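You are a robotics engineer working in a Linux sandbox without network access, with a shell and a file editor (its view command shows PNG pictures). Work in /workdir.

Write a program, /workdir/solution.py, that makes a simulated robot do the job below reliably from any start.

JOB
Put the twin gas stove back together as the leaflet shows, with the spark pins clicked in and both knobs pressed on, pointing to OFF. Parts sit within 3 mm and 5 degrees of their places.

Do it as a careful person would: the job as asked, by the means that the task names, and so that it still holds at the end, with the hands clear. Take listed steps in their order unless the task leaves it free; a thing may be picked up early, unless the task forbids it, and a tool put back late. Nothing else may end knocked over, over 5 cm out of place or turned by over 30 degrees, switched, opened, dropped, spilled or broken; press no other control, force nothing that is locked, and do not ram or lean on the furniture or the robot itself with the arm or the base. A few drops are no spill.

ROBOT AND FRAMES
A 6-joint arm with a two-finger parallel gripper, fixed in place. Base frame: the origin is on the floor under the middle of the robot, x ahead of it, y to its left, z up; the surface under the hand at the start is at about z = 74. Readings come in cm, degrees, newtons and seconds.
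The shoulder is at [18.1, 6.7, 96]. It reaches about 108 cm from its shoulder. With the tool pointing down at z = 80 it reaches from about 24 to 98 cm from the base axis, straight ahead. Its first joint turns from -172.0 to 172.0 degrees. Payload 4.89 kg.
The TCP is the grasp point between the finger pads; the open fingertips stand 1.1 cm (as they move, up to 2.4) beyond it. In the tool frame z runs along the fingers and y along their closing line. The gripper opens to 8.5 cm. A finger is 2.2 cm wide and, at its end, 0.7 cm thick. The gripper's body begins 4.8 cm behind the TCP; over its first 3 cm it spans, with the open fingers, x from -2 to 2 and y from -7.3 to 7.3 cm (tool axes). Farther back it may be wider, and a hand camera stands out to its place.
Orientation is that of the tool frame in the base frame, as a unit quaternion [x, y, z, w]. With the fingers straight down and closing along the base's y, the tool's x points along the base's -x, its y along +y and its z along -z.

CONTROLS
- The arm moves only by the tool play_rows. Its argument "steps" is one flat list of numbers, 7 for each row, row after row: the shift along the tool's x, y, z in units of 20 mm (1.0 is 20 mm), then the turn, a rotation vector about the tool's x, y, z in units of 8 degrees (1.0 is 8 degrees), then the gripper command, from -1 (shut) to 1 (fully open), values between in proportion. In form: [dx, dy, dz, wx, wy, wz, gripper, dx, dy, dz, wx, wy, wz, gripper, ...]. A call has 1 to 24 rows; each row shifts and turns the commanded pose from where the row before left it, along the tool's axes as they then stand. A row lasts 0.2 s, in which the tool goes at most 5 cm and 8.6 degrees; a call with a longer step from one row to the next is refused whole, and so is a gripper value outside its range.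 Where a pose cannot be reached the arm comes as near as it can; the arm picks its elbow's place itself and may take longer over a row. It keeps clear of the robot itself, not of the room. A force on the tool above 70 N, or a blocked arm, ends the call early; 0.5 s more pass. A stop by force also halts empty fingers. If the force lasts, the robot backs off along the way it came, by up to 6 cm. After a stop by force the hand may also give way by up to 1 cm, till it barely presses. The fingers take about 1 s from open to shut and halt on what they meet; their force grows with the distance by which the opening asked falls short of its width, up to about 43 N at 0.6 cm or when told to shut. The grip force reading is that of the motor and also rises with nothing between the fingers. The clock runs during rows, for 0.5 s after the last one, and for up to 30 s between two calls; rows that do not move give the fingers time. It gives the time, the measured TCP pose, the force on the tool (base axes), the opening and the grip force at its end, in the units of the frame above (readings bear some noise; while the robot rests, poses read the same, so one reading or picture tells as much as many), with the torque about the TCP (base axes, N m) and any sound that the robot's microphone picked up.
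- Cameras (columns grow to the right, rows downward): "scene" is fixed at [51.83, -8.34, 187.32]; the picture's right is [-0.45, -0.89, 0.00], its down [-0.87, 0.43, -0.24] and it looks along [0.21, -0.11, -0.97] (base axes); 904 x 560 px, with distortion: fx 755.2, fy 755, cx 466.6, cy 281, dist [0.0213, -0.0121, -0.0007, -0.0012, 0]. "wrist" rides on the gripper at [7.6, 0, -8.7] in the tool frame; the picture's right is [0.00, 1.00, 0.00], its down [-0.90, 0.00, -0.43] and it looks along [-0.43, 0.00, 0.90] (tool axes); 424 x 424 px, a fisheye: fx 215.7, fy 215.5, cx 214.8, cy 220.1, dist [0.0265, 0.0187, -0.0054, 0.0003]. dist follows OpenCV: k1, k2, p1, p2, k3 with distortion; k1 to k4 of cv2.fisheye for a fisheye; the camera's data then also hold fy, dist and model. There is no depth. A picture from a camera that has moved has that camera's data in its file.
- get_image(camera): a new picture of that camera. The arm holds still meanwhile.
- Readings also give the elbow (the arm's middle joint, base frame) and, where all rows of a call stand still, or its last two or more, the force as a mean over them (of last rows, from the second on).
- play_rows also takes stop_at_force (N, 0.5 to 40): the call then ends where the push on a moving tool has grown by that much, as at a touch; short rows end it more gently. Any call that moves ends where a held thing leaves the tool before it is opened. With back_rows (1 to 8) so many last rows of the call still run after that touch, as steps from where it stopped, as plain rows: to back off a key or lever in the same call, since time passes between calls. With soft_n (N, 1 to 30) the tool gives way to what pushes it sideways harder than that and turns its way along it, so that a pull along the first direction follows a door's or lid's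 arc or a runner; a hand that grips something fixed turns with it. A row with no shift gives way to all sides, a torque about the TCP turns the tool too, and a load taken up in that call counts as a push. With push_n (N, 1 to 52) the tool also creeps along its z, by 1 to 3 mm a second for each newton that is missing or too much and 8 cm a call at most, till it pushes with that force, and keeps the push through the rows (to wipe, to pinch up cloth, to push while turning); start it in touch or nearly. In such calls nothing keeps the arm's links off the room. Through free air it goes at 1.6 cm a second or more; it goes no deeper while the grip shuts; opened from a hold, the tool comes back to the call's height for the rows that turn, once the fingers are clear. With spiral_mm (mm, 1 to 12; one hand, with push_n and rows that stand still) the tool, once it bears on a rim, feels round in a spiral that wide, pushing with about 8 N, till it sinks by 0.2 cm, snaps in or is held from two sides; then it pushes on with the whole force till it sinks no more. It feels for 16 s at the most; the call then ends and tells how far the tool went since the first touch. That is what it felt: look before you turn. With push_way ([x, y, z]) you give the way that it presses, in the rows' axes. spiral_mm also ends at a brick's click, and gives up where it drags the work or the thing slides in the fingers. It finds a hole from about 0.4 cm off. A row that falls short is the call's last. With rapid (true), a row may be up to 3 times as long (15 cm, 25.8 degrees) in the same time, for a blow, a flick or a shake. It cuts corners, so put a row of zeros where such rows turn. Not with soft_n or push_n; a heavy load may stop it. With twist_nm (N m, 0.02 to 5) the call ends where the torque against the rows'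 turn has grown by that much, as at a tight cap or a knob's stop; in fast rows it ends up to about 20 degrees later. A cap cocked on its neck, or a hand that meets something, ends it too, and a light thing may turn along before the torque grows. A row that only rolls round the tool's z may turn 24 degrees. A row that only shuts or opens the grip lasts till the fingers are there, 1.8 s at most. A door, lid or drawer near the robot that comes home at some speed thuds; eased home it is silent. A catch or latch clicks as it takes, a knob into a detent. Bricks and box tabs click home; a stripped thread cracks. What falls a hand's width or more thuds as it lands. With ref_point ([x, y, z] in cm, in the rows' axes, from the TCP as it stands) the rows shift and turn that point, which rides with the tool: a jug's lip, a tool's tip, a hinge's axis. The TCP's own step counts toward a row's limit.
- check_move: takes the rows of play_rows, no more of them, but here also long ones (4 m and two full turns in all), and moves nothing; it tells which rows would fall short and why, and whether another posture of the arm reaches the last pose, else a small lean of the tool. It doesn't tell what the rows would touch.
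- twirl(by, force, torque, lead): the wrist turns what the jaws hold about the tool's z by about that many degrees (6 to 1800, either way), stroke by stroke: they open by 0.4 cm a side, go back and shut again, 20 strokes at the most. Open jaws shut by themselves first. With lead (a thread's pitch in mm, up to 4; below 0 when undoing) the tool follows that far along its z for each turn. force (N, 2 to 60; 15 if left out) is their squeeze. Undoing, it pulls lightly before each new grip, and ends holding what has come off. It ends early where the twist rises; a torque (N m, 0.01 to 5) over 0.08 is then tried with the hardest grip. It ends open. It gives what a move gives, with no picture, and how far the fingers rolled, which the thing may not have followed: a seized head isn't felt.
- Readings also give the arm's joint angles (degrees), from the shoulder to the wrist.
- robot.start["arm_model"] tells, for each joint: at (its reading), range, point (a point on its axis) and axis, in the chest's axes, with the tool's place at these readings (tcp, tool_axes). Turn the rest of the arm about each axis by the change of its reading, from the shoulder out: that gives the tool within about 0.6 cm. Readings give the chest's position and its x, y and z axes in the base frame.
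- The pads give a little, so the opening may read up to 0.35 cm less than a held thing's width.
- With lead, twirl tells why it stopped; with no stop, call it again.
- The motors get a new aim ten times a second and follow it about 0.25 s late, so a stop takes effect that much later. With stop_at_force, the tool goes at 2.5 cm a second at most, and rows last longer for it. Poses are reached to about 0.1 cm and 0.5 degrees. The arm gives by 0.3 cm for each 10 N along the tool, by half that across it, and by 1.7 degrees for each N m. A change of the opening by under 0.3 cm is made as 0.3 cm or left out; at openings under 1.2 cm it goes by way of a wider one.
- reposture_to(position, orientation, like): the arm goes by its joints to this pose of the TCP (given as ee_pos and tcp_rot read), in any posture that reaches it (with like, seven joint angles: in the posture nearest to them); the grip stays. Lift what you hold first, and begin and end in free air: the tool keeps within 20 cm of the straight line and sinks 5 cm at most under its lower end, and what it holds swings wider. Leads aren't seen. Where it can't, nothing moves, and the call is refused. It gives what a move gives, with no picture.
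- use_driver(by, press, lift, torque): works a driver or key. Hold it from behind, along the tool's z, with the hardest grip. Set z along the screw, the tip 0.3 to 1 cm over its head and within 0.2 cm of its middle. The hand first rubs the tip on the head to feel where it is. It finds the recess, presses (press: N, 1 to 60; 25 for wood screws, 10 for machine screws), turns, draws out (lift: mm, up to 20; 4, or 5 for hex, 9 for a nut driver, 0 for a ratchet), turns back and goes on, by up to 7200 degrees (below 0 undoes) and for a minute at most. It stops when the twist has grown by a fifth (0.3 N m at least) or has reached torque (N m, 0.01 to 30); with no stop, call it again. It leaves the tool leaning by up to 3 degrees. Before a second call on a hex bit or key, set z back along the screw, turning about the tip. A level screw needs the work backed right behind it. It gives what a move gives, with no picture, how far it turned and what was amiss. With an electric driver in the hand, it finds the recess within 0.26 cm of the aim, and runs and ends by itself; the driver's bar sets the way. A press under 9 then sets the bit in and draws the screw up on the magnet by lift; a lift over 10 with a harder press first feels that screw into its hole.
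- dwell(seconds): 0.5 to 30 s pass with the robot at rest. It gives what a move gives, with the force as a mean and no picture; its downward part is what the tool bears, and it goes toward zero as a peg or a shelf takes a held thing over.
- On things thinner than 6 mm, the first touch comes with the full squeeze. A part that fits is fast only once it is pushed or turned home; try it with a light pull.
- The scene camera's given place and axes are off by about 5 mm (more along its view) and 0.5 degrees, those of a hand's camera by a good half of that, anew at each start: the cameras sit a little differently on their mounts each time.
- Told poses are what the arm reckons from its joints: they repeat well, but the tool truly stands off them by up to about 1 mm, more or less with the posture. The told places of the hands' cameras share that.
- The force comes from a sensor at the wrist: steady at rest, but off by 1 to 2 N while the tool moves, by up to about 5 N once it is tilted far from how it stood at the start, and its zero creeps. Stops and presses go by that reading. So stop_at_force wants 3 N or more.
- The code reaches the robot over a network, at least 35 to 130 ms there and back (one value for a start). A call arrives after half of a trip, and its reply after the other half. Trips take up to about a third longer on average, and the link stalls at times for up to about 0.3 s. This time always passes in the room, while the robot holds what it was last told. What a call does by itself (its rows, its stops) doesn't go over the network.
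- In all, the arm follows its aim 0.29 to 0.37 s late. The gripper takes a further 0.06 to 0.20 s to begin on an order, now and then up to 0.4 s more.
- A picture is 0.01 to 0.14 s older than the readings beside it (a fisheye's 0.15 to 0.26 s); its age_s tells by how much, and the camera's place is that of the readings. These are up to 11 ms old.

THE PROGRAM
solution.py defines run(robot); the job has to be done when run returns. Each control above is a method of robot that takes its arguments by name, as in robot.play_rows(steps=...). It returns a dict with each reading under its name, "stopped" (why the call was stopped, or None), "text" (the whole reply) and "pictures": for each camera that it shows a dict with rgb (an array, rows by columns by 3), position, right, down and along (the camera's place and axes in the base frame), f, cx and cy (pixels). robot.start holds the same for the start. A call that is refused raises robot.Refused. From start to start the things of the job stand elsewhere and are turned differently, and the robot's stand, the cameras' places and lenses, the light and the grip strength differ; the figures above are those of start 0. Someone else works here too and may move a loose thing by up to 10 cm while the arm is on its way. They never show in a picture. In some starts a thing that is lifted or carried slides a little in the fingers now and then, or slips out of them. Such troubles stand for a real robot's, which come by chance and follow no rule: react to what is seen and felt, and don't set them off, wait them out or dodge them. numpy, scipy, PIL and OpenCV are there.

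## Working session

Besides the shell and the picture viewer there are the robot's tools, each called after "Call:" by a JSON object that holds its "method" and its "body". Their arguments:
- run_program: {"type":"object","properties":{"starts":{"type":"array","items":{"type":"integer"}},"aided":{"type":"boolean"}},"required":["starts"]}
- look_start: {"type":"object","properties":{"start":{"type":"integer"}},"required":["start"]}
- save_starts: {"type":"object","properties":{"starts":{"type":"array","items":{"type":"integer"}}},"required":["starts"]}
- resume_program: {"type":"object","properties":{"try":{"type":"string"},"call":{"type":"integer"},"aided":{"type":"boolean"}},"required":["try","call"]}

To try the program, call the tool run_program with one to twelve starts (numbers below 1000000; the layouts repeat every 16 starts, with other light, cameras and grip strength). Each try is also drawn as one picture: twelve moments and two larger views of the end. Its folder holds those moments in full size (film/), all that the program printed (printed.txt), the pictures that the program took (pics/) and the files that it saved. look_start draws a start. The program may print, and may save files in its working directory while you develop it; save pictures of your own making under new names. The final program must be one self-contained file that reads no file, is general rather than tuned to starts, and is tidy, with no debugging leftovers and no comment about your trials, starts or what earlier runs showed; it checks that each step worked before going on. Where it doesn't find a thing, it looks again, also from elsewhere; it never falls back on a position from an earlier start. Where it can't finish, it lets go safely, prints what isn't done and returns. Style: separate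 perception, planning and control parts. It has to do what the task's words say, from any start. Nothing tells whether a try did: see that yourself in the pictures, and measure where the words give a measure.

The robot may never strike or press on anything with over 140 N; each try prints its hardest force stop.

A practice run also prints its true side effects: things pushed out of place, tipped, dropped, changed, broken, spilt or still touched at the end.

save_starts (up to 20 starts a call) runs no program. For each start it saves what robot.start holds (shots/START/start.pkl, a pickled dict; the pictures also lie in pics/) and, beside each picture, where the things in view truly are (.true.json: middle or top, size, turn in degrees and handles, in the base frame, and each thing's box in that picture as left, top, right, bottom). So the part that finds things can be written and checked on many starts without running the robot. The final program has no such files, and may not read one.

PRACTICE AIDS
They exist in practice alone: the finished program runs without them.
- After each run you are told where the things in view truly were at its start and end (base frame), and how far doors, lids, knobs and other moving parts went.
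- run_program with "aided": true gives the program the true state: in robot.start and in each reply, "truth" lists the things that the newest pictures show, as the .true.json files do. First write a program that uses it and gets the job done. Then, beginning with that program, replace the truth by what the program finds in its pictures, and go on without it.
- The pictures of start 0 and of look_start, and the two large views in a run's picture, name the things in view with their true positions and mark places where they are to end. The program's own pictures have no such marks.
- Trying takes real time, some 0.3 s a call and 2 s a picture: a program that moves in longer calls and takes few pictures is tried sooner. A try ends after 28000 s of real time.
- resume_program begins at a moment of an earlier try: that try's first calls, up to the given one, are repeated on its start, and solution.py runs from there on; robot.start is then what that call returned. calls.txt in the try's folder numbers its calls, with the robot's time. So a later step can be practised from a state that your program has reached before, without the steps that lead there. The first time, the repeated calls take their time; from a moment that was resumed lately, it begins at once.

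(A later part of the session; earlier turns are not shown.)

```bash
cd /workdir; cat src/f_plan.py
```

```text
# ======================================================================================
# Planning: reach, clearance, looks, routes and grasps
# ======================================================================================

BACK_OFF = 7.0          # how far from a grasp the hand starts towards it
HOVER = 4.5             # how high above its seat a part is brought
RELEASE_PLAY = 1.1      # how much wider than a part the fingers open to leave it

Posture = collections.namedtuple("Posture", "outward swing roll spare balls")
Grasp = collections.namedtuple("Grasp", "hold pinch opening")      # `hold` is the tool's pose in the part's frame
Plan = collections.namedtuple("Plan", "grasp goal")                # `goal` is the part's pose where it is let go


class Kinematics:
    """The arm in the posture that it starts in: elbow up, wrist above the tool."""

    def __init__(self, start):
        model = start["arm_model"]
        chest = Pose(start["chest position"], np.array(start["chest axes"]).T)
        point, axis, tcp = chest(model["point"]), np.array(model["axis"]) @ chest.R.T, chest(model["tcp"])
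        self.shoulder = point[0]
        self.upper_arm, self.forearm = (np.linalg.norm(np.cross(point[i] - point[j], axis[1])) for i, j in ((3, 1), (4, 3)))
        self.offset = (point[5] - point[0]) @ axis[1]
        self.wrist_step, self.tool_length = (point[5] - tcp) @ axis[5], (tcp - point[5]) @ axis[6]

    def posture(self, pose):
        """How the arm stands with the tool at this pose; `balls` (centre, radius) cover wrist and forearm."""
        wrist = pose.p - self.tool_length * pose.axis
        flat = (wrist - self.shoulder)[:2]
        swing = heading(flat) - np.degrees(np.arcsin(min(self.offset / np.linalg.norm(flat), 1)))
        outward, left = turn(Z, swing)[:, :2].T
        back = unit(np.cross(left, pose.axis))
        roll = np.degrees(np.arctan2(np.cross(back, pose.R[:, 0]) @ pose.axis, back @ pose.R[:, 0]))
        knuckle = wrist + self.wrist_step * back
        forearm_end = knuckle - self.offset * left
        span = np.linalg.norm(forearm_end - self.shoulder)
        along = unit(forearm_end - self.shoulder)
        to_elbow = (span ** 2 + self.upper_arm ** 2 - self.forearm ** 2) / (2 * span)
        elbow = self.shoulder + to_elbow * along + np.sqrt(max(self.upper_arm ** 2 - to_elbow ** 2, 0)) * np.cross(along, left)
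        balls = [(*wrist, 6), (*knuckle, 6), (*(knuckle + forearm_end) / 2, 5.5)]
        balls += [(*(forearm_end + share * (elbow - forearm_end)), 6.5) for share in (0, 0.2, 0.4, 0.6)]
        return Posture(outward, swing, roll, min(self.upper_arm + self.forearm - span, span - 22), np.array(balls))

    def reaches(self, pose):
        posture = self.posture(pose)
        return posture.spare > 0.7 and abs(posture.roll) < 170

    def drawn_in(self, pose):
        """The pose, shifted towards the robot as far as the arm's length demands."""
        for _ in range(40):
            posture = self.posture(pose)
            if posture.spare > 0.7:
                break
            pose = pose.shifted(0.5 * posture.outward * (1 if np.linalg.norm(pose.p[:2]) < 60 else -1))
        return pose

    def between(self, start, end, pace):
        """Even steps along the straight line; the tool rolls the way that its joint allows."""
        a, b = self.posture(start), self.posture(end)
        lean = turn_between(start.axis, end.axis)
        expected = (b.roll - a.roll) - (b.swing - a.swing)
        roll = expected + wrap(heading((lean @ start.R).T @ end.R[:, 0]) - expected)
        count = int(np.ceil(max(np.linalg.norm(end.p - start.p) / pace, np.hypot(roll, angle_of(lean)) / 8, 1e-3)))
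        return [Pose(start.p + share * (end.p - start.p),
                     Pose().towards(Pose(R=lean), share).R @ start.R @ turn(Z, share * roll))
                for share in np.arange(1, count + 1) / count]


@functools.lru_cache(None)
def hand_balls(opening):
    """Points on the gripper and balls round its body and camera, as rows of (centre, radius)."""
    points = np.vstack([np.vstack([piece, Block(piece, 0.45 if piece[:, 2].max() > 0 else 1.2).edges[:, :3]])
                        for piece in gripper_pieces(opening)])
    return np.vstack([np.c_[points, np.zeros(len(points))],
                      [(0, 0, -11.5, 4.5), (0, 0, -17, 4.5), (8.2, 0, -10.2, 2.6), (5, 0, -13, 2.6)]])


def gaps(balls, obstacles, enough=3.0):
    """The least distance from the balls to each obstacle, told up to `enough`."""
    result = []
    for obstacle in obstacles:
        near = balls[np.linalg.norm(balls[:, :3] - obstacle.centre, axis=1) < obstacle.shape.radius + balls[:, 3] + enough]
        gap = (obstacle.shape.distance(obstacle.pose.inv(near[:, :3]), near[:, 3] + enough) - near[:, 3]).min() if len(near) else enough
        result.append(min(gap, enough))
    return np.array(result)


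def backed_off(tool, by=BACK_OFF):
    return tool.shifted(-by * way_down(tool))


@functools.lru_cache(None)
def grasps_of(kind, toppled):
    """All the grasps worth trying on a kind of part, each with what it costs in firmness.

    One that has fallen over may be taken from any side, also by a mere corner of the pads.
    """
    grasps, leans = [], (7, 15, *range(25, 180 if toppled else 60, 10))
    for pinch, flip, lean in itertools.product(kind.pinches, (1, -1), (0, *leans, *np.negative(leans))):
        across = flip * pinch.across
        along = turn(across, lean) @ unit(across * across[2] - Z)
        bites = [(0, pinch.reach, 0), (0, 0.45 * pinch.reach, 1)] + [(0.88, 0.22, 2), (-0.88, 0.22, 2)] * toppled
        for (aside, depth, bite_cost), (play, play_cost) in itertools.product(bites, ((2.2, 0), (1.2, 0.1))):
            pads = Pose(pinch.centre, np.array([np.cross(across, along), across, along]).T)
            cost = abs(lean) / (12 if kind.push else 35) + pinch.cost + bite_cost + play_cost
            grasps.append((cost, Grasp(pads @ Pose((aside, 0, depth - fingertip(pinch.width))), pinch,
                                       min(pinch.width + play, FULL_OPENING))))
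    return grasps


def ways_to_sit(kind, seat):
    """The goals for a part that goes to its seat: a function that lists (cost, pose of the part) for a grasp."""
    return lambda grasp: [(0, seat @ Pose(R=turn(Z, yaw))) for yaw in range(0, 360, kind.period or 10)]


def ways_to_lie(part, spot):
    """The goals for a part that is put down at a spot: so that it ends upright, or else with its head to the robot."""
    def goals(grasp):
        tilts = [(tilt / 30, tilt) for tilt in (0, 25, 45, 60, 72) if tilt <= part.kind.rights_from] + [(6, part.pose.tilt)]
        for (cost, tilt), sign, yaw in itertools.product(tilts, (1, -1), range(0, 360, 30)):
            R = turn(Z, yaw) @ turn(grasp.pinch.across * (1, 1, 0), sign * tilt)
            yield cost * (1 + 0.3 * R[:2, 2] @ unit(spot[:2])), Pose(spot - (part.shape.points @ R[2]).min() * Z, R)
    return goals


class Planner:
    def __init__(self, joints, mount):
        self.joints, self.mount = joints, mount
        self.failed = []            # poses of the tool at which a grasp came to nothing

    def balls(self, pose, opening, load=None):
        """What the arm takes up at this pose; a load is a body given in the tool's frame."""
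        hand = hand_balls(round(opening, 1))
        balls = [np.c_[pose(hand[:, :3]), hand[:, 3]], self.joints.posture(pose).balls]
        if load is not None:
            points = (pose @ load.pose)(load.shape.points[::3])
            balls.append(np.c_[points, np.zeros(len(points))])
        return np.vstack(balls)

    def look(self, target, distance, obstacles, side=0.0, pitch=0.0):
        """A pose that shows the target ahead of the open fingers.

        The camera stands `side` degrees round from the robot's side of the tool. `pitch` leans the
        tool's tip towards the camera's side. Far targets are seen with the tool leaning outwards.
        """
        outward = self.joints.posture(Pose(target, turn(Y, 180))).outward
        upright = turn(Z, heading(outward) + side) @ turn(Y, 180 + pitch)
        sight = turn(Y, -8) @ Z
        for extra, lean in itertools.product((0, 3, 6, 10, 15), range(0, 65, 5)):
            R = turn(np.cross(outward, Z), lean) @ upright
            pose = Pose(target - R @ ((distance + extra) * sight + self.mount.p), R)
            if self.joints.reaches(pose) and gaps(self.balls(pose, FULL_OPENING), obstacles).min() > 2:
                return pose
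        return None

    def route(self, start, goal, opening, obstacles, load=None):
        """Waypoints to the goal: up, across above whatever is in the way, and down."""
        for level in np.arange(min(start.p[2], goal.p[2]), 125, 1.0):
            corners = [self.joints.drawn_in(pose.shifted(max(level - pose.p[2], 0) * Z)) for pose in (start, goal)]
            way = [corners[0]] + self.joints.between(*corners, 1.5)
            if all(gaps(self.balls(pose, opening, load), obstacles).min() > 1.4 for pose in way):
                break
        return corners + [goal]

    def awkwardness(self, tool):
        """What speaks against working at this pose of the tool; infinite where the arm cannot."""
        lean = angle_between(tool.axis, -Z)
        if lean > 62 or not (self.joints.reaches(tool) and self.joints.reaches(backed_off(tool))):
            return np.inf
        failures = sum(np.linalg.norm(old.p - tool.p) < 1 and angle_of(old.R.T @ tool.R) < 20 for old in self.failed)
        return lean / 70 + (self.joints.posture(tool).roll / 260) ** 2 + 0.5 * failures

    def crowding(self, tool, openings, obstacles):
        """What the nearness of things to the hand's way down costs; infinite where it would touch."""
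        balls = [self.balls(backed_off(tool, back), openings[0]) for back in (1.5, 4)]
        gap = gaps(np.vstack(balls + [self.balls(tool, opening) for opening in openings]), obstacles, 1.5)
        return np.inf if gap.min() < 0.04 else (0.25 / (gap + 0.15) - 0.25 / 1.65).sum()

    def placing(self, grasp, goals, obstacles):
        """The cost and the pose of the tool that put a part so held to the best of its goals."""
        options = [(cost + self.awkwardness(pose @ grasp.hold), pose @ grasp.hold) for cost, pose in goals(grasp)]
        best = np.inf, None
        for cost, tool in sorted(options, key=first):
            if cost < best[0]:
                cost += self.crowding(tool, (grasp.pinch.width + RELEASE_PLAY, grasp.pinch.width), obstacles)
                best = min(best, (cost, tool), key=first)
        return best

    def plan(self, part, goals, obstacles):
        """The best way to take the part from where it lies to one of the goals, or None."""
        toppled = part.pose.tilt > TOPPLED
        options = [(cost + self.awkwardness(part.pose @ grasp.hold), grasp) for cost, grasp in grasps_of(part.kind, toppled)
                   if not toppled or abs(part.pose.R[2] @ grasp.pinch.across) < 0.2]
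        best, placings = (np.inf, None), {}
        least_pick = least_place = np.inf
        for cost, grasp in sorted(options, key=first):
            if cost == np.inf or cost + 0.7 * (least_pick + least_place) > best[0] < np.inf:
                break
            tool = part.pose @ grasp.hold
            pick = self.crowding(tool, (grasp.opening, grasp.pinch.width), obstacles) \
                + self.crowding(tool, (grasp.opening,), [part])
            if cost + pick < best[0]:
                alike = tuple(np.r_[grasp.hold.R[2] if part.kind.period < 360 else grasp.hold.R.ravel(), grasp.hold.inv.p].round(2))
                if alike not in placings:
                    placings[alike] = self.placing(grasp, goals, obstacles)
                place, tool = placings[alike]
                least_pick, least_place = min(least_pick, pick), min(least_place, place)
                if cost + pick + place < best[0]:
                    best = cost + pick + place, Plan(grasp, tool @ grasp.hold.inv)
        return best[1]

    def plan_aside(self, part, board, obstacles):
        """A way to lay the part out handier on a free spot of the board, or None."""
        width = part.kind.width + 1
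        spots = board(grid((-44 + width, 44 - width), (-16 + width, 16 - width), 2))
        things = [body for body in obstacles if body.shape not in (BOARD_BULK, TABLE_BULK)] + [Body(Shape([PIN_BLOCK]), board)]
        room = np.array([gaps(np.array([[*spot + Z, width]]), things, 9).min() for spot in spots])
        handy = room - 0.1 * np.linalg.norm(spots - part.centre, axis=1) - 0.3 * np.abs(np.hypot(*spots[:, :2].T) - 68)
        for k in np.argsort(-handy)[:12:4]:
            plan = room[k] > 1 and self.plan(part, ways_to_lie(part, spots[k]), obstacles)
            if plan:
                return plan
        return None

    def cross_grasp(self, part, tool, obstacles):
        """The best grasp on a standing part that closes across the way in which the tool now does, or None."""
        options = [(cost + self.awkwardness(part.pose @ grasp.hold) + 6 * abs(part.pose.R @ grasp.pinch.across @ tool.R[:, 1]), grasp)
                   for cost, grasp in grasps_of(part.kind, False)]
        return next((grasp for cost, grasp in sorted(options, key=first)[:100]
                     if cost + self.crowding(part.pose @ grasp.hold, (grasp.opening, 0), obstacles) < np.inf), None)
```

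```bash
cd /workdir; cat src/g_control.py src/h_job.py; cat dev/dbg.py
```

```text
# ======================================================================================
# Control
# ======================================================================================


class Trouble(Exception):
    """Something did not go as planned. `place` is where to look into it, if not under the hand."""

    def __init__(self, what, place=None):
        super().__init__(what)
        self.place = place


class Arm:
    """The arm and its gripper. `aim` is the pose last commanded and `pose` the one last read."""

    def __init__(self, robot):
        self.robot, self.joints = robot, Kinematics(robot.start)
        self._read(robot.start)
        self.aim, self.asked_opening, self.sounds = self.pose, min(self.opening, FULL_OPENING), ""
        self.mount = self.pose.inv @ camera_pose(robot.start["pictures"]["wrist"])
        self.told_mount = self.mount.R

    def _read(self, reply):
        self.pose = Pose(reply["ee_pos"], Rotation.from_quat(reply["tcp_rot"]).as_matrix())
        self.opening, self.stopped = reply["opening"], reply["stopped"]
        self.force = np.array(reply.get("mean force", reply["contact_force"]))

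    def view_of(self, camera, picture):
        if camera != "wrist":
            return View(picture, Pose(), camera_pose(picture))
        return View(picture, Pose(self.pose.p, camera_pose(picture).R @ self.told_mount.T), self.mount, self.opening)

    def look(self, camera="wrist"):
        return self.view_of(camera, self.robot.get_image(camera=camera)["pictures"][camera])

    def _play(self, poses, **options):
        """Command one pose a row. Tells whether all rows ran."""
        for row in range(0, len(poses), 24):
            steps = []
            for pose in poses[row:row + 24]:
                twist = self.aim.twist_to(pose)
                steps += [*twist[:3] / 2, *np.degrees(twist[3:]) / 8, 2 * self.asked_opening / FULL_OPENING - 1]
                self.aim = pose
            reply = self.robot.play_rows(steps=[float(value) for value in steps], **options)
            self._read(reply)
            self.sounds += str(reply.get("heard", ""))
            if self.stopped:
                self.aim = self.pose
                return False
        return True

    def move(self, *poses, pace=4.0):
        """Go through the poses in free air and come to rest."""
        for _ in range(2):
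            rows = []
            for start, end in zip((self.aim,) + poses, poses):
                rows += self.joints.between(start, end, pace) + [end]
            if not self._play(rows + [poses[-1]]):
                raise Trouble(f"the arm was stopped on its way ({self.stopped})")
            self.aim, poses = self.pose, poses[-1:]
            if np.linalg.norm(self.pose.p - poses[0].p) < 0.25 and angle_of(self.pose.R.T @ poses[0].R) < 1:
                return
        raise Trouble("the arm did not get to where it was sent")

    def feel_to(self, pose, newtons, pace=0.2, slow=1.5):
        """Go towards the pose, at this pace for the last `slow` cm, until something is met. Tells whether it was."""
        start, way = self.aim.p, unit(pose.p - self.aim.p)
        near = pose.shifted(-way * min(slow, np.linalg.norm(pose.p - start)))
        rows = self.joints.between(self.aim, near, 0.5) + self.joints.between(near, pose, pace) + [pose]
        if self._play(rows, stop_at_force=newtons):
            return False
        self.aim = Pose(start + way * ((self.pose.p - start) @ way), pose.R)
        return True

    def set_opening(self, opening):
        self.asked_opening = min(opening, FULL_OPENING)
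        self._play([self.aim])

    def _push_down(self, rows, newtons, **options):
        self._play([self.aim] * rows, push_n=newtons, push_way=[float(value) for value in self.aim.R.T @ -Z], **options)
        self.aim = self.pose

    def feel_for_seat(self, newtons):
        """Bear down and feel round in a spiral. Tells whether the held part sank in or is held from the sides."""
        self._push_down(10, newtons, spiral_mm=4)
        return any(word in str(self.stopped) for word in ("sank", "snap", "two sides"))

    def press(self, newtons):
        """Push straight down, giving way to the sides, and ease off again."""
        self._push_down(10, newtons, soft_n=2)
        self._push_down(8, 1, soft_n=1)

    def give_way(self):
        self._play([self.aim] * 5, soft_n=1)
        self.aim = self.pose

    @property
    def clicked(self):
        return "snap" in self.sounds or "click" in self.sounds


# ======================================================================================
# The job
# ======================================================================================

ATTEMPTS = 10           # for each line of the leaflet

# Looks as (target in the stove's frame, distance, side, pitch); see Planner.look.
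STOVE_LOOKS = [((0, 0, PLATE), 21, 90, 0), ((0, 0, PLATE), 21, 150, 0), ((0, 0, PLATE), 21, -90, 0),
               ((-7, 0, PLATE), 19, -60, -30), ((7, 0, PLATE), 19, 0, -35), ((7, 0, PLATE), 19, 60, -30),
               ((0, -4, PLATE), 20, 0, 22)]
BOARD_LOOKS = [((32, 2, 0), 25, 0, 0), ((33, -16, 0), 23, 0, 0), ((16, -17, 0), 22, 0, 0), ((0, -17, 0), 22, 0, 0),
               ((-16, -17, 0), 22, 0, 0), ((-33, -16, 0), 23, 0, 0), ((-34, 2, 0), 25, 0, 0), ((-30, -6, 0), 22, -100, -10)]
ROUND_ABOUT = [(23, -80, -20), (23, 0, -25), (23, 80, -20), (23, 0, 15)]      # (distance, side, pitch)

Load = collections.namedtuple("Load", "part grasp")         # `part` tells where it was taken from


class Job:
    def __init__(self, robot):
        self.robot, self.arm = robot, Arm(robot)
        self.planner = Planner(self.arm.joints, self.arm.mount)
        self.steps, self.scene, self.load = leaflet_steps(), None, None
        self.clicked_in = set()     # the steps whose part was heard to click

    # ---- getting about -----------------------------------------------------------------

    def in_the_way(self):
        return self.scene.obstacles() + [Body(PARTS_ROOM, self.scene.board.pose)]

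    def go(self, pose):
        load = self.load and Body(self.load.part.shape, self.load.grasp.hold.inv)
        opening = max(self.arm.opening, self.arm.asked_opening)
        self.arm.move(*self.planner.route(self.arm.aim, pose, opening, self.in_the_way(), load))

    def back_off(self):
        self.arm.move(self.arm.joints.drawn_in(backed_off(self.arm.aim)), pace=1.5)

    def look_at(self, target, angles):
        """Views of a point from those of the (distance, side, pitch) that the arm can take."""
        views, self.arm.asked_opening = [], FULL_OPENING
        for distance, side, pitch in angles:
            pose = self.planner.look(target, distance, self.in_the_way(), side, pitch)
            if pose:
                self.go(pose)
                views.append(self.arm.look())
        return views

    def look_over(self, looks):
        return [view for target, *angles in looks for view in self.look_at(self.scene.stove.pose(target), [angles])]

    # ---- finding things ----------------------------------------------------------------

    def find_stove(self):
        """Find the stove and the board, and correct the hand camera's mount on them. Returns the views taken."""
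        wide = [self.arm.view_of(camera, picture) for camera, picture in self.robot.start["pictures"].items()]
        for _, guess in guess_stove(wide):
            self.scene = Scene(guess)
            views = self.look_over([((0, -4, PLATE), 32, 0, 0)])
            self.scene = Scene(guess_stove(wide + views)[0][1])
            if self.scene.fit_stove(views, (8, 6, 4, 3, 2, 1.2)) > 0.35:
                views += self.look_over(STOVE_LOOKS + BOARD_LOOKS)
                if self.scene.fit_stove(views, (5, 3, 2, 1.2, 0.8, 0.7), self.arm.mount) > 0.5:
                    return views
            wide += views[:1]
        raise Trouble("the stove was not found")

    def missing(self):
        wanted = collections.Counter(step.kind for step in self.steps)
        return list((wanted - collections.Counter(part.kind for part in self.scene.parts)).elements())

    def search_near(self, point):
        """Look for the missing parts round a point, however they lie. Returns the views taken."""
        point = np.r_[point[:2], heights_under(np.array([point]), self.scene.bodies())]
        centre = self.scene.board.pose.inv(point)[:2]
        views = self.look_at(point, ROUND_ABOUT)
        for view in views:
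            self.scene.review(view)
        self.scene.search(self.missing(), views, centre - 21, centre + 21, tumbled=True)
        return views

    def find(self, kind, seat):
        """The loose parts of a kind, the nearest to the seat first."""
        if not self.scene.loose(kind):
            self.scene.search([kind], self.look_over(BOARD_LOOKS + STOVE_LOOKS[::2]), tumbled=True)
        if not self.scene.loose(kind):
            raise Trouble(f"no loose {kind.name} was found")
        return sorted(self.scene.loose(kind), key=lambda part: np.linalg.norm(part.centre - seat.p))

    # ---- handling parts ----------------------------------------------------------------

    def reach_for(self, part, grasp):
        """Bring the open fingers round the part, looking on the way whether things still lie where they did."""
        self.arm.asked_opening = FULL_OPENING
        self.go(backed_off(part.pose @ grasp.hold))
        gone = self.scene.review(self.arm.look())
        if gone:
            raise Trouble(f"the {gone[0].kind.name} is not where it was", gone[0].centre)
        tool = part.pose @ grasp.hold
        self.arm.set_opening(grasp.opening)
        self.arm.move(backed_off(tool))
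        if self.arm.feel_to(tool, 6, pace=0.3) and np.linalg.norm(self.arm.aim.p - tool.p) > 0.3:
            self.planner.failed.append(tool)
            raise Trouble(f"the fingers met something on their way to the {part.kind.name}")
        view = self.arm.look()
        if not self.scene.follow(part, view) or np.linalg.norm((part.pose @ grasp.hold).p - tool.p) > 0.5:
            raise Trouble(f"the {part.kind.name} is not between the fingers")
        if part.kind is KNOB and pointer_lead(part, [view]) < -0.1:
            raise Trouble("the knob points the other way")

    def pick(self, part, grasp):
        self.reach_for(part, grasp)
        self.arm.set_opening(0)
        if abs(self.arm.opening - grasp.pinch.width) > min(0.35, grasp.pinch.width / 2):
            self.planner.failed.append(self.arm.aim)
            self.arm.set_opening(grasp.opening)
            raise Trouble(f"the fingers did not close on the {part.kind.name} as they should")
        off = (part.pose @ grasp.hold).inv(self.arm.pose.p) * (1, 0, 1)
        self.load = Load(part, grasp._replace(hold=grasp.hold @ Pose(off)))
        self.scene.parts.remove(part)
        self.back_off()

    def holding(self):
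        return bool(self.load) and self.arm.opening > self.load.grasp.pinch.width / 2

    def lower_to(self, goal):
        """Carry the held part over its goal and lower it till it touches. Tells how high above the goal it is then."""
        part, grasp = self.load
        self.go((goal @ grasp.hold).shifted(HOVER * Z))
        hold = grasp.hold if part.kind.push or not self.holding() else read_hold(part.kind, grasp, self.arm.look())
        if hold is not grasp.hold and self.arm.joints.reaches(goal @ hold):
            grasp = grasp._replace(hold=hold)
            self.load = Load(part, grasp)
            self.arm.move((goal @ hold).shifted(HOVER * Z))
        tool, self.arm.sounds = goal @ grasp.hold, ""
        if self.holding():
            self.arm.feel_to(tool.shifted(-0.6 * Z), 4, pace=0.15, slow=2.0)
        if not self.holding():
            raise Trouble(f"the {part.kind.name} slipped out of the fingers")
        DEBUG("touch", self.arm.pose.p - tool.p)
        return self.arm.pose.p[2] - tool.p[2]

    def release(self):
        self.arm.set_opening(self.load.grasp.pinch.width + RELEASE_PLAY)
        self.load = None
        self.back_off()

    def put_down(self, goal):
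        """Leave the held part at a place that is not its seat, and see how it lies there."""
        self.lower_to(goal)
        self.release()
        self.search_near(goal.p)

    def push_home(self, kind):
        """Press the held part in, feeling for its hole where it does not click at once."""
        self.arm.press(kind.push)
        if not self.arm.clicked:
            if not self.arm.feel_for_seat(10) and not self.arm.clicked:
                raise Trouble(f"the {kind.name} did not find its hole")
            self.arm.press(kind.push)

    def finish_pin(self, pin):
        """Press a pin on its head if it has not clicked. Then grip it crosswise: the flat pads set it upright."""
        grasp = self.planner.cross_grasp(pin, self.arm.aim, self.scene.obstacles())
        if not grasp:
            return
        tool = pin.pose @ grasp.hold
        self.go(backed_off(tool))
        if not self.arm.clicked:
            head = Pose(pin.pose((0, 0, pin.shape.points[:, 2].max())) - fingertip(0) * tool.axis, tool.R)
            self.arm.set_opening(0)
            self.arm.move(head.shifted(2.5 * Z))
            if self.arm.feel_to(head, 4):
                self.arm.press(1.5 * PIN.push)
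            self.arm.move(backed_off(tool))
        self.arm.set_opening(grasp.opening)
        if not self.arm.feel_to(tool, 6, pace=0.3):
            self.arm.set_opening(0)
            self.arm.give_way()
            self.arm.set_opening(grasp.opening)
        self.back_off()

    def confirm(self, step):
        """Look from two sides, and in doubt from more, whether the step's part sits in its seat."""
        seat = self.scene.stove.pose @ step.seat
        self.arm.set_opening(FULL_OPENING)
        side = wrap(heading(-self.arm.pose.R[:, 0]) - heading(self.arm.joints.posture(self.arm.pose).outward))
        views = [self.arm.look()] + self.look_at(seat(step.kind.shape.centre), [(19, side - np.copysign(85, side), -10)])
        if not (self.scene.shows_seated(step, views) or self.scene.shows_seated(step, views + self.look_at(seat.p, ROUND_ABOUT))):
            raise Trouble(f"the {step.kind.name} does not sit right", seat.p)
        self.scene.parts.append(Part(step.kind, seat, step))

    # ---- the leaflet's steps -----------------------------------------------------------

    def install(self, step, part, plan):
        self.pick(part, plan.grasp)
        height = self.lower_to(plan.goal)
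        if step.kind.push:
            self.push_home(step.kind)
        elif height > 0.2:
            self.arm.feel_for_seat(8)
        self.release()
        if step.kind is PIN:
            self.finish_pin(Part(PIN, plan.goal))
        if self.arm.clicked:
            self.clicked_in.add(step)
        elif step.kind.push:
            raise Trouble(f"the {step.kind.name} did not click", plan.goal.p)
        self.confirm(step)

    def attempt(self, step):
        """One go at a line of the leaflet: fit its part, or else lay the part out so that it can be fitted."""
        kind, seat = step.kind, self.scene.stove.pose @ step.seat
        parts = self.find(kind, seat)
        if parts[0].sits_in(seat) and (step in self.clicked_in or not kind.push):
            self.scene.parts.remove(parts[0])
            return self.scene.parts.append(Part(kind, seat, step))
        for part in parts:
            obstacles = self.scene.obstacles(but=part)
            if part.pose.tilt < TOPPLED or not kind.rights_from:
                plan = self.planner.plan(part, ways_to_sit(kind, seat), obstacles)
                if plan:
                    return self.install(step, part, plan)
            plan = self.planner.plan_aside(part, self.scene.board.pose, obstacles)
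            if plan:
                self.pick(part, plan.grasp)
                return self.put_down(plan.goal)
        raise Trouble(f"no grasp was found for the {kind.name}", parts[0].centre)

    def inspect(self, views, near):
        """Check the uppermost of the parts that lie loosely in their seats near a point; look for those that do not."""
        astray = [part for part in self.scene.uppermost() if not part.kind.push
                  and np.linalg.norm((part.centre - near)[:2]) < 12 and not self.scene.shows_seated(part.step, views)]
        if astray:
            print("Out of its seat: " + ", ".join(part.step.name for part in astray))
            self.scene.forget(astray)
            self.search_near(astray[0].centre)

    def recover(self, kind, place):
        """Free the hand after a trouble and find out how things lie now."""
        place = self.arm.pose((0, 0, 2)) if place is None else place
        self.back_off()
        if self.holding():
            return self.put_down(self.load.part.pose)
        self.load = None
        self.scene.forget([part for part in self.scene.loose(kind) if np.linalg.norm((part.centre - place)[:2]) < 9])
        self.inspect(self.search_near(place), place)

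    def undone(self):
        done = [part.step for part in self.scene.parts] if self.scene else []
        return [step for step in self.steps if step not in done]

    def work_through(self, tries):
        """Do the open steps in the leaflet's order."""
        trouble = None
        while self.undone():
            step = self.undone()[0]
            tries[step] += 1
            if tries[step] > 2 * ATTEMPTS:
                raise Trouble(f"gave up on the {step.name}")
            try:
                pending, trouble = trouble, None
                if pending:
                    self.recover(step.kind, pending.place)
                else:
                    self.attempt(step)
            except Trouble as new:
                print(f"{step.name}: {new}")
                trouble = new

    def assemble(self):
        views = self.find_stove()
        self.scene.search(self.missing(), views)
        tries = collections.Counter()
        while self.undone():
            self.work_through(tries)
            for side in SIDES.values():
                burner = self.scene.stove.pose((*burner_at(side), PLATE + 3))
                self.inspect(self.look_at(burner, ROUND_ABOUT[:3]), burner)

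    def withdraw(self):
        """Put back what the hand still holds and take it well clear of the work."""
        if self.holding():
            self.lower_to(self.load.part.pose)
            self.release()
        if self.scene:
            self.look_over([((0, -4, PLATE), 34, 0, 0)])


def run(robot):
    job = Job(robot)
    for stage in (job.assemble, job.withdraw):
        try:
            stage()
        except (Trouble, robot.Refused) as trouble:
            print(f"Stopped: {trouble}.")
    undone = job.undone()
    print("Not done: " + ", ".join(step.name for step in undone) if undone else "The stove is back together.")


# ---------------------------------------------------------------- dev wrapper
import pickle,time,traceback,os
np.set_printoptions(precision=2, suppress=True, linewidth=200)
_LOG=open('log.txt','w'); _SHOTS=[]; _EV=[]; _S={'n':0,'truth':None,'job':None,'d':{}}
def L(*a): print(f"[{_S['n']:3d} {_S['d'].get('time',0):5.0f}s]",*a,file=_LOG,flush=True)
def _tr(kind,c):
    T=[t for t in (_S['truth'] or []) if t['name']==kind.name]
    if not T: return ''
    t=min(T,key=lambda t:np.linalg.norm(c-t['centre'])); return f" truth-est {_S['job'].scene.stove.pose.R.T@(t['centre']-c)} tilt {t['tilt']} yaw {t['yaw']}"
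def PP(P): return (P.p.copy(),P.R.copy())
def DEBUG(tag,*a):
    sc=_S['job'].scene
    if tag=='sight':
        if a[1]>.45: L('  sight',a[0].kind.name,f'{a[1]:.2f}',sc.board.pose.inv(a[0].centre),f'tilt {a[0].pose.tilt:.0f}')
    elif tag=='review':
        p,s,pose,v=a; d=np.linalg.norm(v.hand.p-p.centre); _EV.append((tag,p.kind.name,s,d,len(_SHOTS)-1,PP(pose)))
        if d<5 or s<.5 or np.linalg.norm(pose.p-p.pose.p)>.2: L('  review',p.kind.name,f'{s:.2f} d {d:.0f} moved',pose.p-p.pose.p,_tr(p.kind,pose(p.shape.centre)))
    elif tag=='hold':
        k,s,g,h,v=a; pv=Pose(g.pinch.centre,g.hold.R); tw=(g.hold.inv@pv).twist_to(h.inv@pv); P=v.hand@h.inv
        _EV.append((tag,k.name,s,len(_SHOTS)-1,PP(g.hold),g.pinch.centre,PP(h)))
        L('  hold',k.name,f'{s:.2f} slid',tw[:3],np.degrees(tw[3:]).round(1),f'tilt {P.tilt:.1f}',_tr(k,P(k.shape.centre)))
    elif tag=='seated':
        p,s,seat,V=a; _EV.append((tag,p.kind.name,s,len(_SHOTS)-1,len(V),PP(seat),PP(p.pose)))
        L('  seated',p.kind.name,len(V),f'{s:.2f} off',seat.inv(p.centre)-p.shape.centre,f'tilt {p.pose.tilt:.1f} yaw {heading(seat.R.T@p.pose.R[:,0]):.1f}','| vs seat',_tr(p.kind,seat(p.shape.centre)))
    elif tag=='gripped':
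        j=_S['job']; j.arm.look(); k,g=j.held; _EV.append((tag,k.name,0,len(_SHOTS)-1,PP(g.hold),g.pinch.centre))
    else: L('  '+tag,*a,_S['job'].arm.sounds)
def _inhand(d):
    j=_S['job']
    if not(j and j.load and d.get('truth')): _S['ih']=None; return
    k,g=j.load.part.kind,j.load.grasp; T=Pose(d['ee_pos'],Rotation.from_quat(d['tcp_rot']).as_matrix()); P=T@g.hold.inv; c=P(k.shape.centre)
    C=[t for t in d['truth'] if t['name']==k.name]
    if not C: return
    t=min(C,key=lambda t:np.linalg.norm(c-t['centre'])); off=T.R.T@(t['centre']-c); now=np.r_[off,(t['tilt']-P.tilt)/20]
    if _S.get('ih') is None or np.abs(now-_S['ih']).max()>.25:
        L('      in hand' if _S.get('ih') is None else '      IN HAND CHANGED',off,'tilt',t['tilt'],f'exp {P.tilt:.0f} dyaw {wrap(t["yaw"]-heading(P.R[:,0])):.0f} w',d['opening']); _S['ih']=now
def _moved(d):
    old=_S.setdefault('all',{}); j=_S['job']
    if not d.get('truth'): return
    _S.setdefault('tl',[]).append((_S['n'],d['time'],d['ee_pos'],d['tcp_rot'],d['opening'],d['truth']))
class _Robot:
    def __init__(s,r): s.r=r; s.start=r.start; s.Refused=r.Refused
    def get_image(s,**k):
        d=s.r.get_image(**k); _S['n']+=1; _S['truth']=d.get('truth'); a=_S['job'].arm
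        _inhand({**_S['d'],**d}) if 'ee_pos' in {**_S['d'],**d} else None
        _SHOTS.append(dict(tag=str(_S['n']),pic=d['pictures'][k['camera']],p=a.pose.p,R=a.pose.R,opening=a.opening,truth=d.get('truth'))); return d
    def play_rows(s,**k):
        d=s.r.play_rows(**k); _S['n']+=1; _S['d']=d; o={a:b for a,b in k.items() if a not in('steps','push_way')}
        _inhand(d); _moved(d)
        if d['stopped'] or d.get('heard') or 'push_n' in o: L('     rows',len(k['steps'])//7,o,'p',np.array(d['ee_pos']),'F',np.array(d['contact_force']),'w',d['opening'],d['gripper_force'],(d['stopped'] or '')[:90],d.get('heard',''))
        return d
def _wrap(cls,name,show):
    f=getattr(cls,name)
    def g(self,*a,**k):
        t=time.process_time(); r=f(self,*a,**k); m=show(self,a,r)
        if m is not None: L(name,m,f'({time.process_time()-t:.1f}s)')
        return r
    setattr(cls,name,g)
def _g(pl,a,g):
    if not g: return 'NONE'
    goal=g.goal; g=g.grasp
    t=a[0].pose@g.hold; return f"==== {a[0].kind.name} at {_S['job'].scene.board.pose.inv(a[0].centre)} ptilt {a[0].pose.tilt:.0f} lean {180-g.hold.tilt:.0f} depth {((g.hold((0,0,fingertip(g.pinch.width)))-g.pinch.centre)@g.hold.axis):.2f} open {g.opening:.1f} tooltilt {180-t.tilt:.0f} roll {pl.joints.posture(t).roll:.0f} w {g.pinch.width} goal tilt {goal.tilt:.0f} tool {180-(goal@g.hold).tilt:.0f}"
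_wrap(Planner,'plan',_g); _wrap(Planner,'cross_grasp',lambda s,a,r:r and f'dot {a[0].pose.R@r.pinch.across@a[1].R[:,1]:.2f} lean {180-r.hold.tilt:.0f}'); _wrap(Scene,'fit_stove',lambda s,a,r:f'{r:.2f} {s.stove.pose.p}'); _wrap(Scene,'search',lambda s,a,r:f'{len(r)} of {len(a[0])}')
_wrap(Arm,'set_opening',lambda s,a,r:f'{s.opening}' if a[0]==0 else None)
_init=Job.__init__
def _i(s,r): _S['job']=s; _init(s,r)
Job.__init__=_i
_run=run; _print=print
def print(*a,**k):
    _print(*a,**k)
    if 'file' not in k: L('PRINT',*a)
def run(robot):
    try: _run(_Robot(robot))
    except Exception: print(traceback.format_exc())
    j=_S['job']; print(f"calls {_S['n']} pics {len(_SHOTS)} cpu {time.process_time():.0f}")
    pickle.dump(_SHOTS,open('shots.pkl','wb')); pickle.dump(_EV,open('events.pkl','wb')); pickle.dump(_S.get('tl'),open('tl.pkl','wb'))
    pickle.dump((*PP(j.arm.mount),*PP(j.scene.stove.pose),*PP(j.scene.board.pose)),open('cal.pkl','wb'))
```

```bash
cd /workdir; grep -v "^\[.*rows" runs/016_start39/log.txt | cut -c1-220 | head -150
```

```text
[  2     6s] fit_stove 0.49 [ 71.99 -19.01  74.93] (0.1s)
[ 34    69s] fit_stove 0.58 [ 71.84 -19.38  75.03] (0.9s)
[ 34    69s]   sight small flame ring 0.77 [ -7.39 -10.33   0.8 ] tilt 0
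[ 34    69s]   sight large flame ring 0.75 [-25.3  -12.67   0.74] tilt 0
[ 34    69s]   sight pan support 0.75 [-40.85   8.95   2.95] tilt 0
[ 34    69s]   sight pan support 0.75 [34.51  8.25  3.  ] tilt 0
[ 34    69s]   sight large burner top 0.73 [-15.61 -12.28   0.7 ] tilt 0
[ 34    69s]   sight spark pin 0.71 [  2.21 -11.     1.88] tilt 0
[ 34    69s]   sight small burner top 0.69 [ 15.5  -10.43   0.72] tilt 0
[ 34    69s]   sight stove knob 0.69 [ 10.12 -10.84   1.04] tilt 0
[ 34    69s]   sight spark pin 0.66 [ -2.22 -11.     1.88] tilt 0
[ 34    69s]   sight large burner cup 0.62 [-25.71   0.11   1.35] tilt 0
[ 34    69s]   sight small burner cup 0.62 [24.51 -2.94  1.42] tilt 0
[ 34    69s]   sight drip dish 0.62 [36.54 -9.42  0.62] tilt 0
[ 34    69s]   sight drip dish 0.60 [-43.53 -13.02   0.48] tilt 9
[ 34    69s]   sight stove knob 0.56 [ 11.86 -17.92   0.65] tilt 27
[ 34    69s]   sight stove knob 0.56 [ 11.86 -17.92   0.65] tilt 28
[ 34    69s]   sight spark pin 0.47 [39.67  2.93  2.37] tilt 13
[ 34    69s]   sight small burner cup 0.46 [24.17 -3.01  1.45] tilt 31
[ 34    69s] search 14 of 14 (24.8s)
[ 34    69s] plan ==== spark pin at [ -2.22 -11.     1.88] ptilt 0 lean 0 depth 0.72 open 3.0 tooltilt 0 roll -35 w 0.8 goal tilt 0 tool 0 (1.0s)
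[ 40   108s]   review spark pin 0.56 d 2 moved [-0.04 -0.03  0.  ]  truth-est [-0.01  0.11  0.02] tilt 0 yaw -135.0
[ 41   110s] set_opening 0.81 (0.0s)
[ 42   112s]       in hand [-0.06 -0.09  0.02] tilt 1 exp 0 dyaw -0 w 0.81
[ 44   119s]   touch [-0.01  0.02  0.78] 
[ 48   128s] cross_grasp dot 0.00 lean 0 (0.5s)
[ 52   140s] set_opening 0.81 (0.0s)
[ 59   151s]   seated spark pin 2 0.51 off [-0.01 -0.01 -0.  ] tilt 0.0 yaw 0.0 | vs seat  truth-est [0.09 0.1  0.07] tilt 1 yaw -172.0
[ 59   151s] plan ==== spark pin at [  2.22 -10.98   1.88] ptilt 0 lean 0 depth 0.72 open 3.0 tooltilt 0 roll 6 w 0.8 goal tilt 0 tool 0 (0.8s)
[ 65   163s]   review spark pin 0.67 d 2 moved [ 0.04 -0.01  0.  ]  truth-est [0.07 0.07 0.03] tilt 0 yaw -135.0
[ 66   165s] set_opening 0.76 (0.0s)
[ 67   167s]       in hand [-0.07 -0.09  0.  ] tilt 1 exp 0 dyaw 0 w 0.76
[ 69   174s]   touch [-0.02  0.02  0.92] 
[ 73   182s] cross_grasp dot -0.00 lean 0 (0.6s)
[ 77   195s] set_opening 0.76 (0.0s)
[ 84   206s]   seated spark pin 2 0.48 off [ 0.   -0.02 -0.  ] tilt 0.0 yaw 0.0 | vs seat  truth-est [ 0.09 -0.02  0.07] tilt 1 yaw -145.0
[ 84   206s] plan ==== drip dish at [-43.53 -13.02   0.48] ptilt 9 lean 6 depth 0.42 open 2.8 tooltilt 3 roll 36 w 0.62 goal tilt 0 tool 6 (1.5s)
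[ 91   222s] set_opening 0.64 (0.0s)
[ 92   224s]       in hand [ 0.   -0.19  0.  ] tilt 10 exp 10 dyaw 68 w 0.64
[ 95   230s]   hold drip dish 0.59 slid [ 0.05 -0.09  0.07] [-0.  -1.  -0.9] tilt 0.8  truth-est [ 0.06  0.08 -0.04] tilt 1 yaw -141.0
[ 96   235s]   touch [0.06 0.05 0.11] 
[102   244s]   seated drip dish 2 0.53 off [ 0.01 -0.07  0.01] tilt 0.2 yaw 0.0 | vs seat  truth-est [ 0.08 -0.01  0.03] tilt 0 yaw -141.0
[102   244s] plan ==== drip dish at [36.54 -9.42  0.62] ptilt 0 lean 6 depth 0.42 open 2.8 tooltilt 6 roll -31 w 0.62 goal tilt 0 tool 6 (1.8s)
[109   261s] set_opening 0.64 (0.0s)
[110   263s]       in hand [ 0.22 -0.18  0.02] tilt 0 exp 0 dyaw 122 w 0.64
[112   267s]   hold drip dish 0.58 slid [ 0.05 -0.04  0.03] [ 0.3 -0.6 -0.9] tilt 0.8  truth-est [ 0.13 -0.07  0.13] tilt 1 yaw -133.0
[113   272s]   touch [ 0.09 -0.06 -0.03] 
[119   282s]   seated drip dish 2 0.57 off [ 0.05 -0.05  0.05] tilt 0.2 yaw 0.0 | vs seat  truth-est [ 0.15 -0.05  0.03] tilt 0 yaw -132.0
[119   282s] plan ==== large burner cup at [-25.71   0.11   1.35] ptilt 0 lean 0 depth 0.80 open 8.0 tooltilt 0 roll -36 w 5.8 goal tilt 0 tool 0 (0.6s)
[126   296s]   review large burner cup 0.54 d 2 moved [0.02 0.01 0.  ]  truth-est [0.12 0.08 0.05] tilt 0 yaw 158.0
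[127   299s] set_opening 5.75 (0.0s)
[128   301s]       in hand [ 0.06 -0.05 -0.05] tilt 1 exp 0 dyaw -5 w 5.75
[130   304s]   hold large burner cup 0.59 slid [ 0.01 -0.   -0.02] [-0.4 -0.7 -0. ] tilt 0.9  truth-est [0.08 0.03 0.08] tilt 1 yaw 109.0
[131   309s]   touch [ 0.03  0.   -0.04] 
[137   318s]   seated large burner cup 2 0.59 off [ 0.04  0.01 -0.02] tilt 0.7 yaw -0.0 | vs seat  truth-est [0.15 0.06 0.  ] tilt 0 yaw 109.0
[137   318s] plan ==== small burner cup at [24.51 -2.94  1.42] ptilt 0 lean 0 depth 0.80 open 6.6 tooltilt 0 roll 70 w 4.4 goal tilt 0 tool 0 (0.8s)
[143   331s]   review small burner cup 0.67 d 2 moved [-0.   -0.01  0.  ]  truth-est [ 0.04 -0.01 -0.02] tilt 0 yaw -135.0
[144   333s] set_opening 4.37 (0.0s)
[145   336s]       in hand [-0.03 -0.01 -0.02] tilt 0 exp 0 dyaw -119 w 4.37
[147   340s]   hold small burner cup 0.57 slid [-0.    0.    0.03] [ 0.1 -0.3 -0. ] tilt 0.3  truth-est [ 0.09 -0.    0.07] tilt 0 yaw -55.0
[148   345s]   touch [-0.01 -0.    0.02] 
[154   354s]   seated small burner cup 2 0.58 off [ 0.02 -0.03 -0.02] tilt 0.5 yaw 0.0 | vs seat  truth-est [ 0.15 -0.05  0.  ] tilt 0 yaw -54.0
[154   354s] plan ==== large flame ring at [-25.3  -12.67   0.74] ptilt 0 lean 0 depth 0.42 open 8.0 tooltilt 0 roll -1 w 5.8 goal tilt 0 tool 0 (0.9s)
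[160   366s]   review large flame ring 0.61 d 2 moved [-0.08  0.03  0.  ]  truth-est [0.05 0.05 0.06] tilt 0 yaw -14.0
[161   368s] set_opening 5.63 (0.0s)
[162   370s]       in hand [ 0.01 -0.09 -0.07] tilt 0 exp 0 dyaw 16 w 5.63
[164   374s]   hold large flame ring 0.67 slid [ 0.04 -0.   -0.04] [-0.2 -0.8  0. ] tilt 0.8  truth-est [0.06 0.13 0.07] tilt 0 yaw -38.0
[165   378s]   touch [ 0.03 -0.02 -0.07] 
[171   387s]   seated large flame ring 2 0.66 off [-0.02  0.13 -0.05] tilt 0.6 yaw 0.0 | vs seat  truth-est [ 0.08  0.13 -0.01] tilt 0 yaw -39.0
[171   387s] plan ==== small flame ring at [ -7.36 -10.31   0.8 ] ptilt 0 lean 0 depth 0.42 open 6.6 tooltilt 0 roll -15 w 4.4 goal tilt 0 tool 0 (1.8s)
[177   400s]   review small flame ring 0.55 d 2 moved [-0.02  0.06  0.  ]  truth-est [ 0.07  0.03 -0.  ] tilt 0 yaw -95.0
[178   403s] set_opening 4.37 (0.0s)
[179   405s]       in hand [ 0.02 -0.14  0.01] tilt 0 exp 0 dyaw 70 w 4.37
[181   408s]   hold small flame ring 0.70 slid [ 0.06 -0.01 -0.01] [ 0.3 -0.8 -0. ] tilt 0.7  truth-est [0.14 0.07 0.04] tilt 1 yaw -135.0
[182   413s]   touch [ 0.05 -0.   -0.  ] 
[188   422s]   seated small flame ring 2 0.72 off [-0.03  0.05 -0.1 ] tilt 4.6 yaw 0.4 | vs seat  truth-est [ 0.08  0.02 -0.01] tilt 0 yaw -135.0
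[197   442s]   seated small flame ring 6 0.62 off [-0.03  0.07 -0.09] tilt 0.5 yaw 0.0 | vs seat  truth-est [ 0.08  0.02 -0.01] tilt 0 yaw -135.0
[197   442s] plan ==== large burner top at [-15.63 -12.23   0.7 ] ptilt 0 lean 0 depth 0.34 open 7.5 tooltilt 0 roll 4 w 5.34 goal tilt 0 tool 0 (1.5s)
[203   455s]   review large burner top 0.69 d 2 moved [ 0.01 -0.01  0.  ]  truth-est [0.06 0.09 0.11] tilt 0 yaw 147.0
[204   458s] set_opening 5.41 (0.0s)
[205   460s]       in hand [ 0.04 -0.1  -0.06] tilt 0 exp 0 dyaw -156 w 5.41
[207   463s]   hold large burner top 0.55 slid [ 0.01 -0.    0.01] [ 0.1 -0.2  0. ] tilt 0.3  truth-est [0.09 0.05 0.06] tilt 1 yaw 139.0
[208   468s]   touch [-0.03 -0.04 -0.  ] 
[214   477s]   seated large burner top 2 0.60 off [ 0.05 -0.06 -0.14] tilt 6.2 yaw 0.3 | vs seat  truth-est [0.15 0.06 0.08] tilt 0 yaw 139.0
[222   493s]   seated large burner top 6 0.62 off [ 0.06 -0.06 -0.21] tilt 6.0 yaw -0.0 | vs seat  truth-est [0.15 0.06 0.08] tilt 0 yaw 139.0
[222   493s] PRINT large burner top on the left: the large burner top does not sit right
[231   513s]   sight large burner top 0.63 [-10.46   7.99  10.35] tilt 6
[231   513s] search 1 of 1 (4.5s)
[231   513s]   seated drip dish 4 0.56 off [ 0.03 -0.1  -0.  ] tilt 0.3 yaw 0.0 | vs seat  truth-est [ 0.08 -0.01  0.03] tilt 0 yaw -141.0
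[231   513s]   seated large flame ring 4 0.48 off [ 0.12 -0.06 -0.38] tilt 10.8 yaw -0.3 | vs seat  truth-est [ 0.15  0.06 -0.01] tilt 0 yaw -39.0
[231   513s] PRINT Out of its seat: large flame ring on the left
[239   535s] search 0 of 1 (3.7s)
[265   590s] search 0 of 1 (16.2s)
[265   590s] PRINT large flame ring on the left: no loose large flame ring was found
[274   625s] search 0 of 1 (3.7s)
[274   625s]   seated drip dish 4 0.53 off [ 0.02 -0.07  0.03] tilt 0.5 yaw -0.0 | vs seat  truth-est [ 0.08 -0.01  0.03] tilt 0 yaw -141.0
[274   625s]   seated large burner cup 4 0.55 off [-0.03 -0.04  0.08] tilt 0.5 yaw 0.0 | vs seat  truth-est [0.15 0.06 0.  ] tilt 0 yaw 109.0
[300   680s]   sight large flame ring 0.46 [ 34.94 -17.34   3.24] tilt 84
[300   680s] search 0 of 1 (17.6s)
[300   680s] PRINT large flame ring on the left: no loose large flame ring was found
[309   717s] search 0 of 1 (3.7s)
[309   717s]   seated drip dish 4 0.53 off [-0.   -0.07  0.02] tilt 0.6 yaw 0.0 | vs seat  truth-est [ 0.08 -0.01  0.03] tilt 0 yaw -141.0
[309   717s]   seated large burner cup 4 0.56 off [-0.05 -0.02  0.07] tilt 0.5 yaw 0.0 | vs seat  truth-est [0.15 0.06 0.  ] tilt 0 yaw 109.0
[335   772s] search 0 of 1 (17.0s)
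[335   772s] PRINT large flame ring on the left: no loose large flame ring was found
[344   809s] search 0 of 1 (3.7s)
[344   809s]   seated drip dish 4 0.53 off [ 0.   -0.09  0.02] tilt 0.5 yaw -0.0 | vs seat  truth-est [ 0.08 -0.01  0.03] tilt 0 yaw -141.0
[344   809s]   seated large burner cup 4 0.56 off [-0.06 -0.05  0.06] tilt 0.5 yaw 0.0 | vs seat  truth-est [0.15 0.06 0.  ] tilt 0 yaw 109.0
[370   864s] search 0 of 1 (17.1s)
[370   864s] PRINT large flame ring on the left: no loose large flame ring was found
[379   901s]   review large burner top 0.62 d 13 moved [0.21 0.06 0.  ]  truth-est [0.24 0.06 0.26] tilt 0 yaw 139.0
[379   901s] search 0 of 1 (3.7s)
[379   901s]   seated drip dish 4 0.54 off [ 0.01 -0.08  0.04] tilt 0.5 yaw -0.0 | vs seat  truth-est [ 0.08 -0.01  0.03] tilt 0 yaw -141.0
[379   901s]   seated large burner cup 4 0.57 off [ 0.04 -0.07  0.08] tilt 3.4 yaw 0.0 | vs seat  truth-est [0.15 0.06 0.  ] tilt 0 yaw 109.0
[405   956s] search 0 of 1 (17.8s)
[405   956s] PRINT large flame ring on the left: no loose large flame ring was found
[414   994s]   review large burner top 0.24 d 12 moved [0.28 0.18 0.  ]  truth-est [0.48 0.06 0.44] tilt 0 yaw 139.0
[414   994s]   sight large burner top 0.69 [-10.45   8.04  10.47] tilt 1
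[414   994s] search 1 of 2 (5.4s)
[414   994s]   seated drip dish 4 0.53 off [ 0.02 -0.08  0.02] tilt 0.3 yaw 0.0 | vs seat  truth-est [ 0.08 -0.01  0.03] tilt 0 yaw -141.0
[414   994s]   seated large burner cup 4 0.54 off [ 0.11 -0.03  0.02] tilt 5.6 yaw -0.1 | vs seat  truth-est [0.15 0.06 0.  ] tilt 0 yaw 109.0
[414   994s] PRINT Out of its seat: large burner cup on the left
[422  1017s] search 0 of 2 (4.9s)
[448  1073s] search 0 of 1 (17.3s)
[448  1073s] PRINT large burner cup on the left: no loose large burner cup was found
[457  1109s] search 0 of 2 (4.8s)
[457  1109s]   seated drip dish 4 0.53 off [ 0.01 -0.08  0.03] tilt 0.4 yaw -0.0 | vs seat  truth-est [ 0.08 -0.01  0.03] tilt 0 yaw -141.0
[483  1164s] search 0 of 1 (17.5s)
[483  1164s] PRINT large burner cup on the left: no loose large burner cup was found
[492  1201s] search 0 of 2 (4.9s)
[492  1201s]   seated drip dish 4 0.53 off [ 0.01 -0.07  0.03] tilt 0.5 yaw -0.0 | vs seat  truth-est [ 0.08 -0.01  0.03] tilt 0 yaw -141.0
[518  1257s] search 0 of 1 (17.4s)
[518  1257s] PRINT large burner cup on the left: no loose large burner cup was found
[527  1294s] search 0 of 2 (5.0s)
[527  1294s]   seated drip dish 4 0.53 off [ 0.01 -0.09  0.03] tilt 0.4 yaw -0.0 | vs seat  truth-est [ 0.08 -0.01  0.03] tilt 0 yaw -141.0
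[553  1349s] search 0 of 1 (17.5s)
[553  1349s] PRINT large burner cup on the left: no loose large burner cup was found
[562  1386s] search 0 of 2 (5.0s)
[562  1386s]   seated drip dish 4 0.53 off [ 0.01 -0.06  0.03] tilt 0.5 yaw -0.0 | vs seat  truth-est [ 0.08 -0.01  0.03] tilt 0 yaw -141.0
[588  1441s] search 0 of 1 (17.4s)
[588  1441s] PRINT large burner cup on the left: no loose large burner cup was found
[597  1478s]   review large burner top 0.34 d 13 moved [ 0.05 -0.03 -0.  ]  truth-est [ 0.17  0.14 -0.11] tilt 0 yaw 139.0
[597  1478s]   review large burner top 0.26 d 13 moved [ 0.04 -0.26  0.  ]  truth-est [ 0.   -0.01 -0.11] tilt 0 yaw 139.0
[597  1478s]   review large burner top 0.41 d 12 moved [ 0.1  -0.19  0.  ]  truth-est [ 0.09  0.   -0.11] tilt 0 yaw 139.0
[597  1478s] search 0 of 2 (4.9s)
[597  1478s]   seated drip dish 4 0.53 off [ 0.01 -0.09  0.03] tilt 0.4 yaw -0.0 | vs seat  truth-est [ 0.08 -0.01  0.03] tilt 0 yaw -141.0
[623  1534s]   sight large burner cup 0.49 [-10.66   8.18  10.61] tilt 178
[623  1534s] search 0 of 1 (17.8s)
[623  1534s] PRINT large burner cup on the left: no loose large burner cup was found
[632  1571s]   review large burner top 0.00 d 12 moved [-0.  0. -0.]  truth-est [  -169.35     30.89 -13533.84] tilt 0 yaw 139.0
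```

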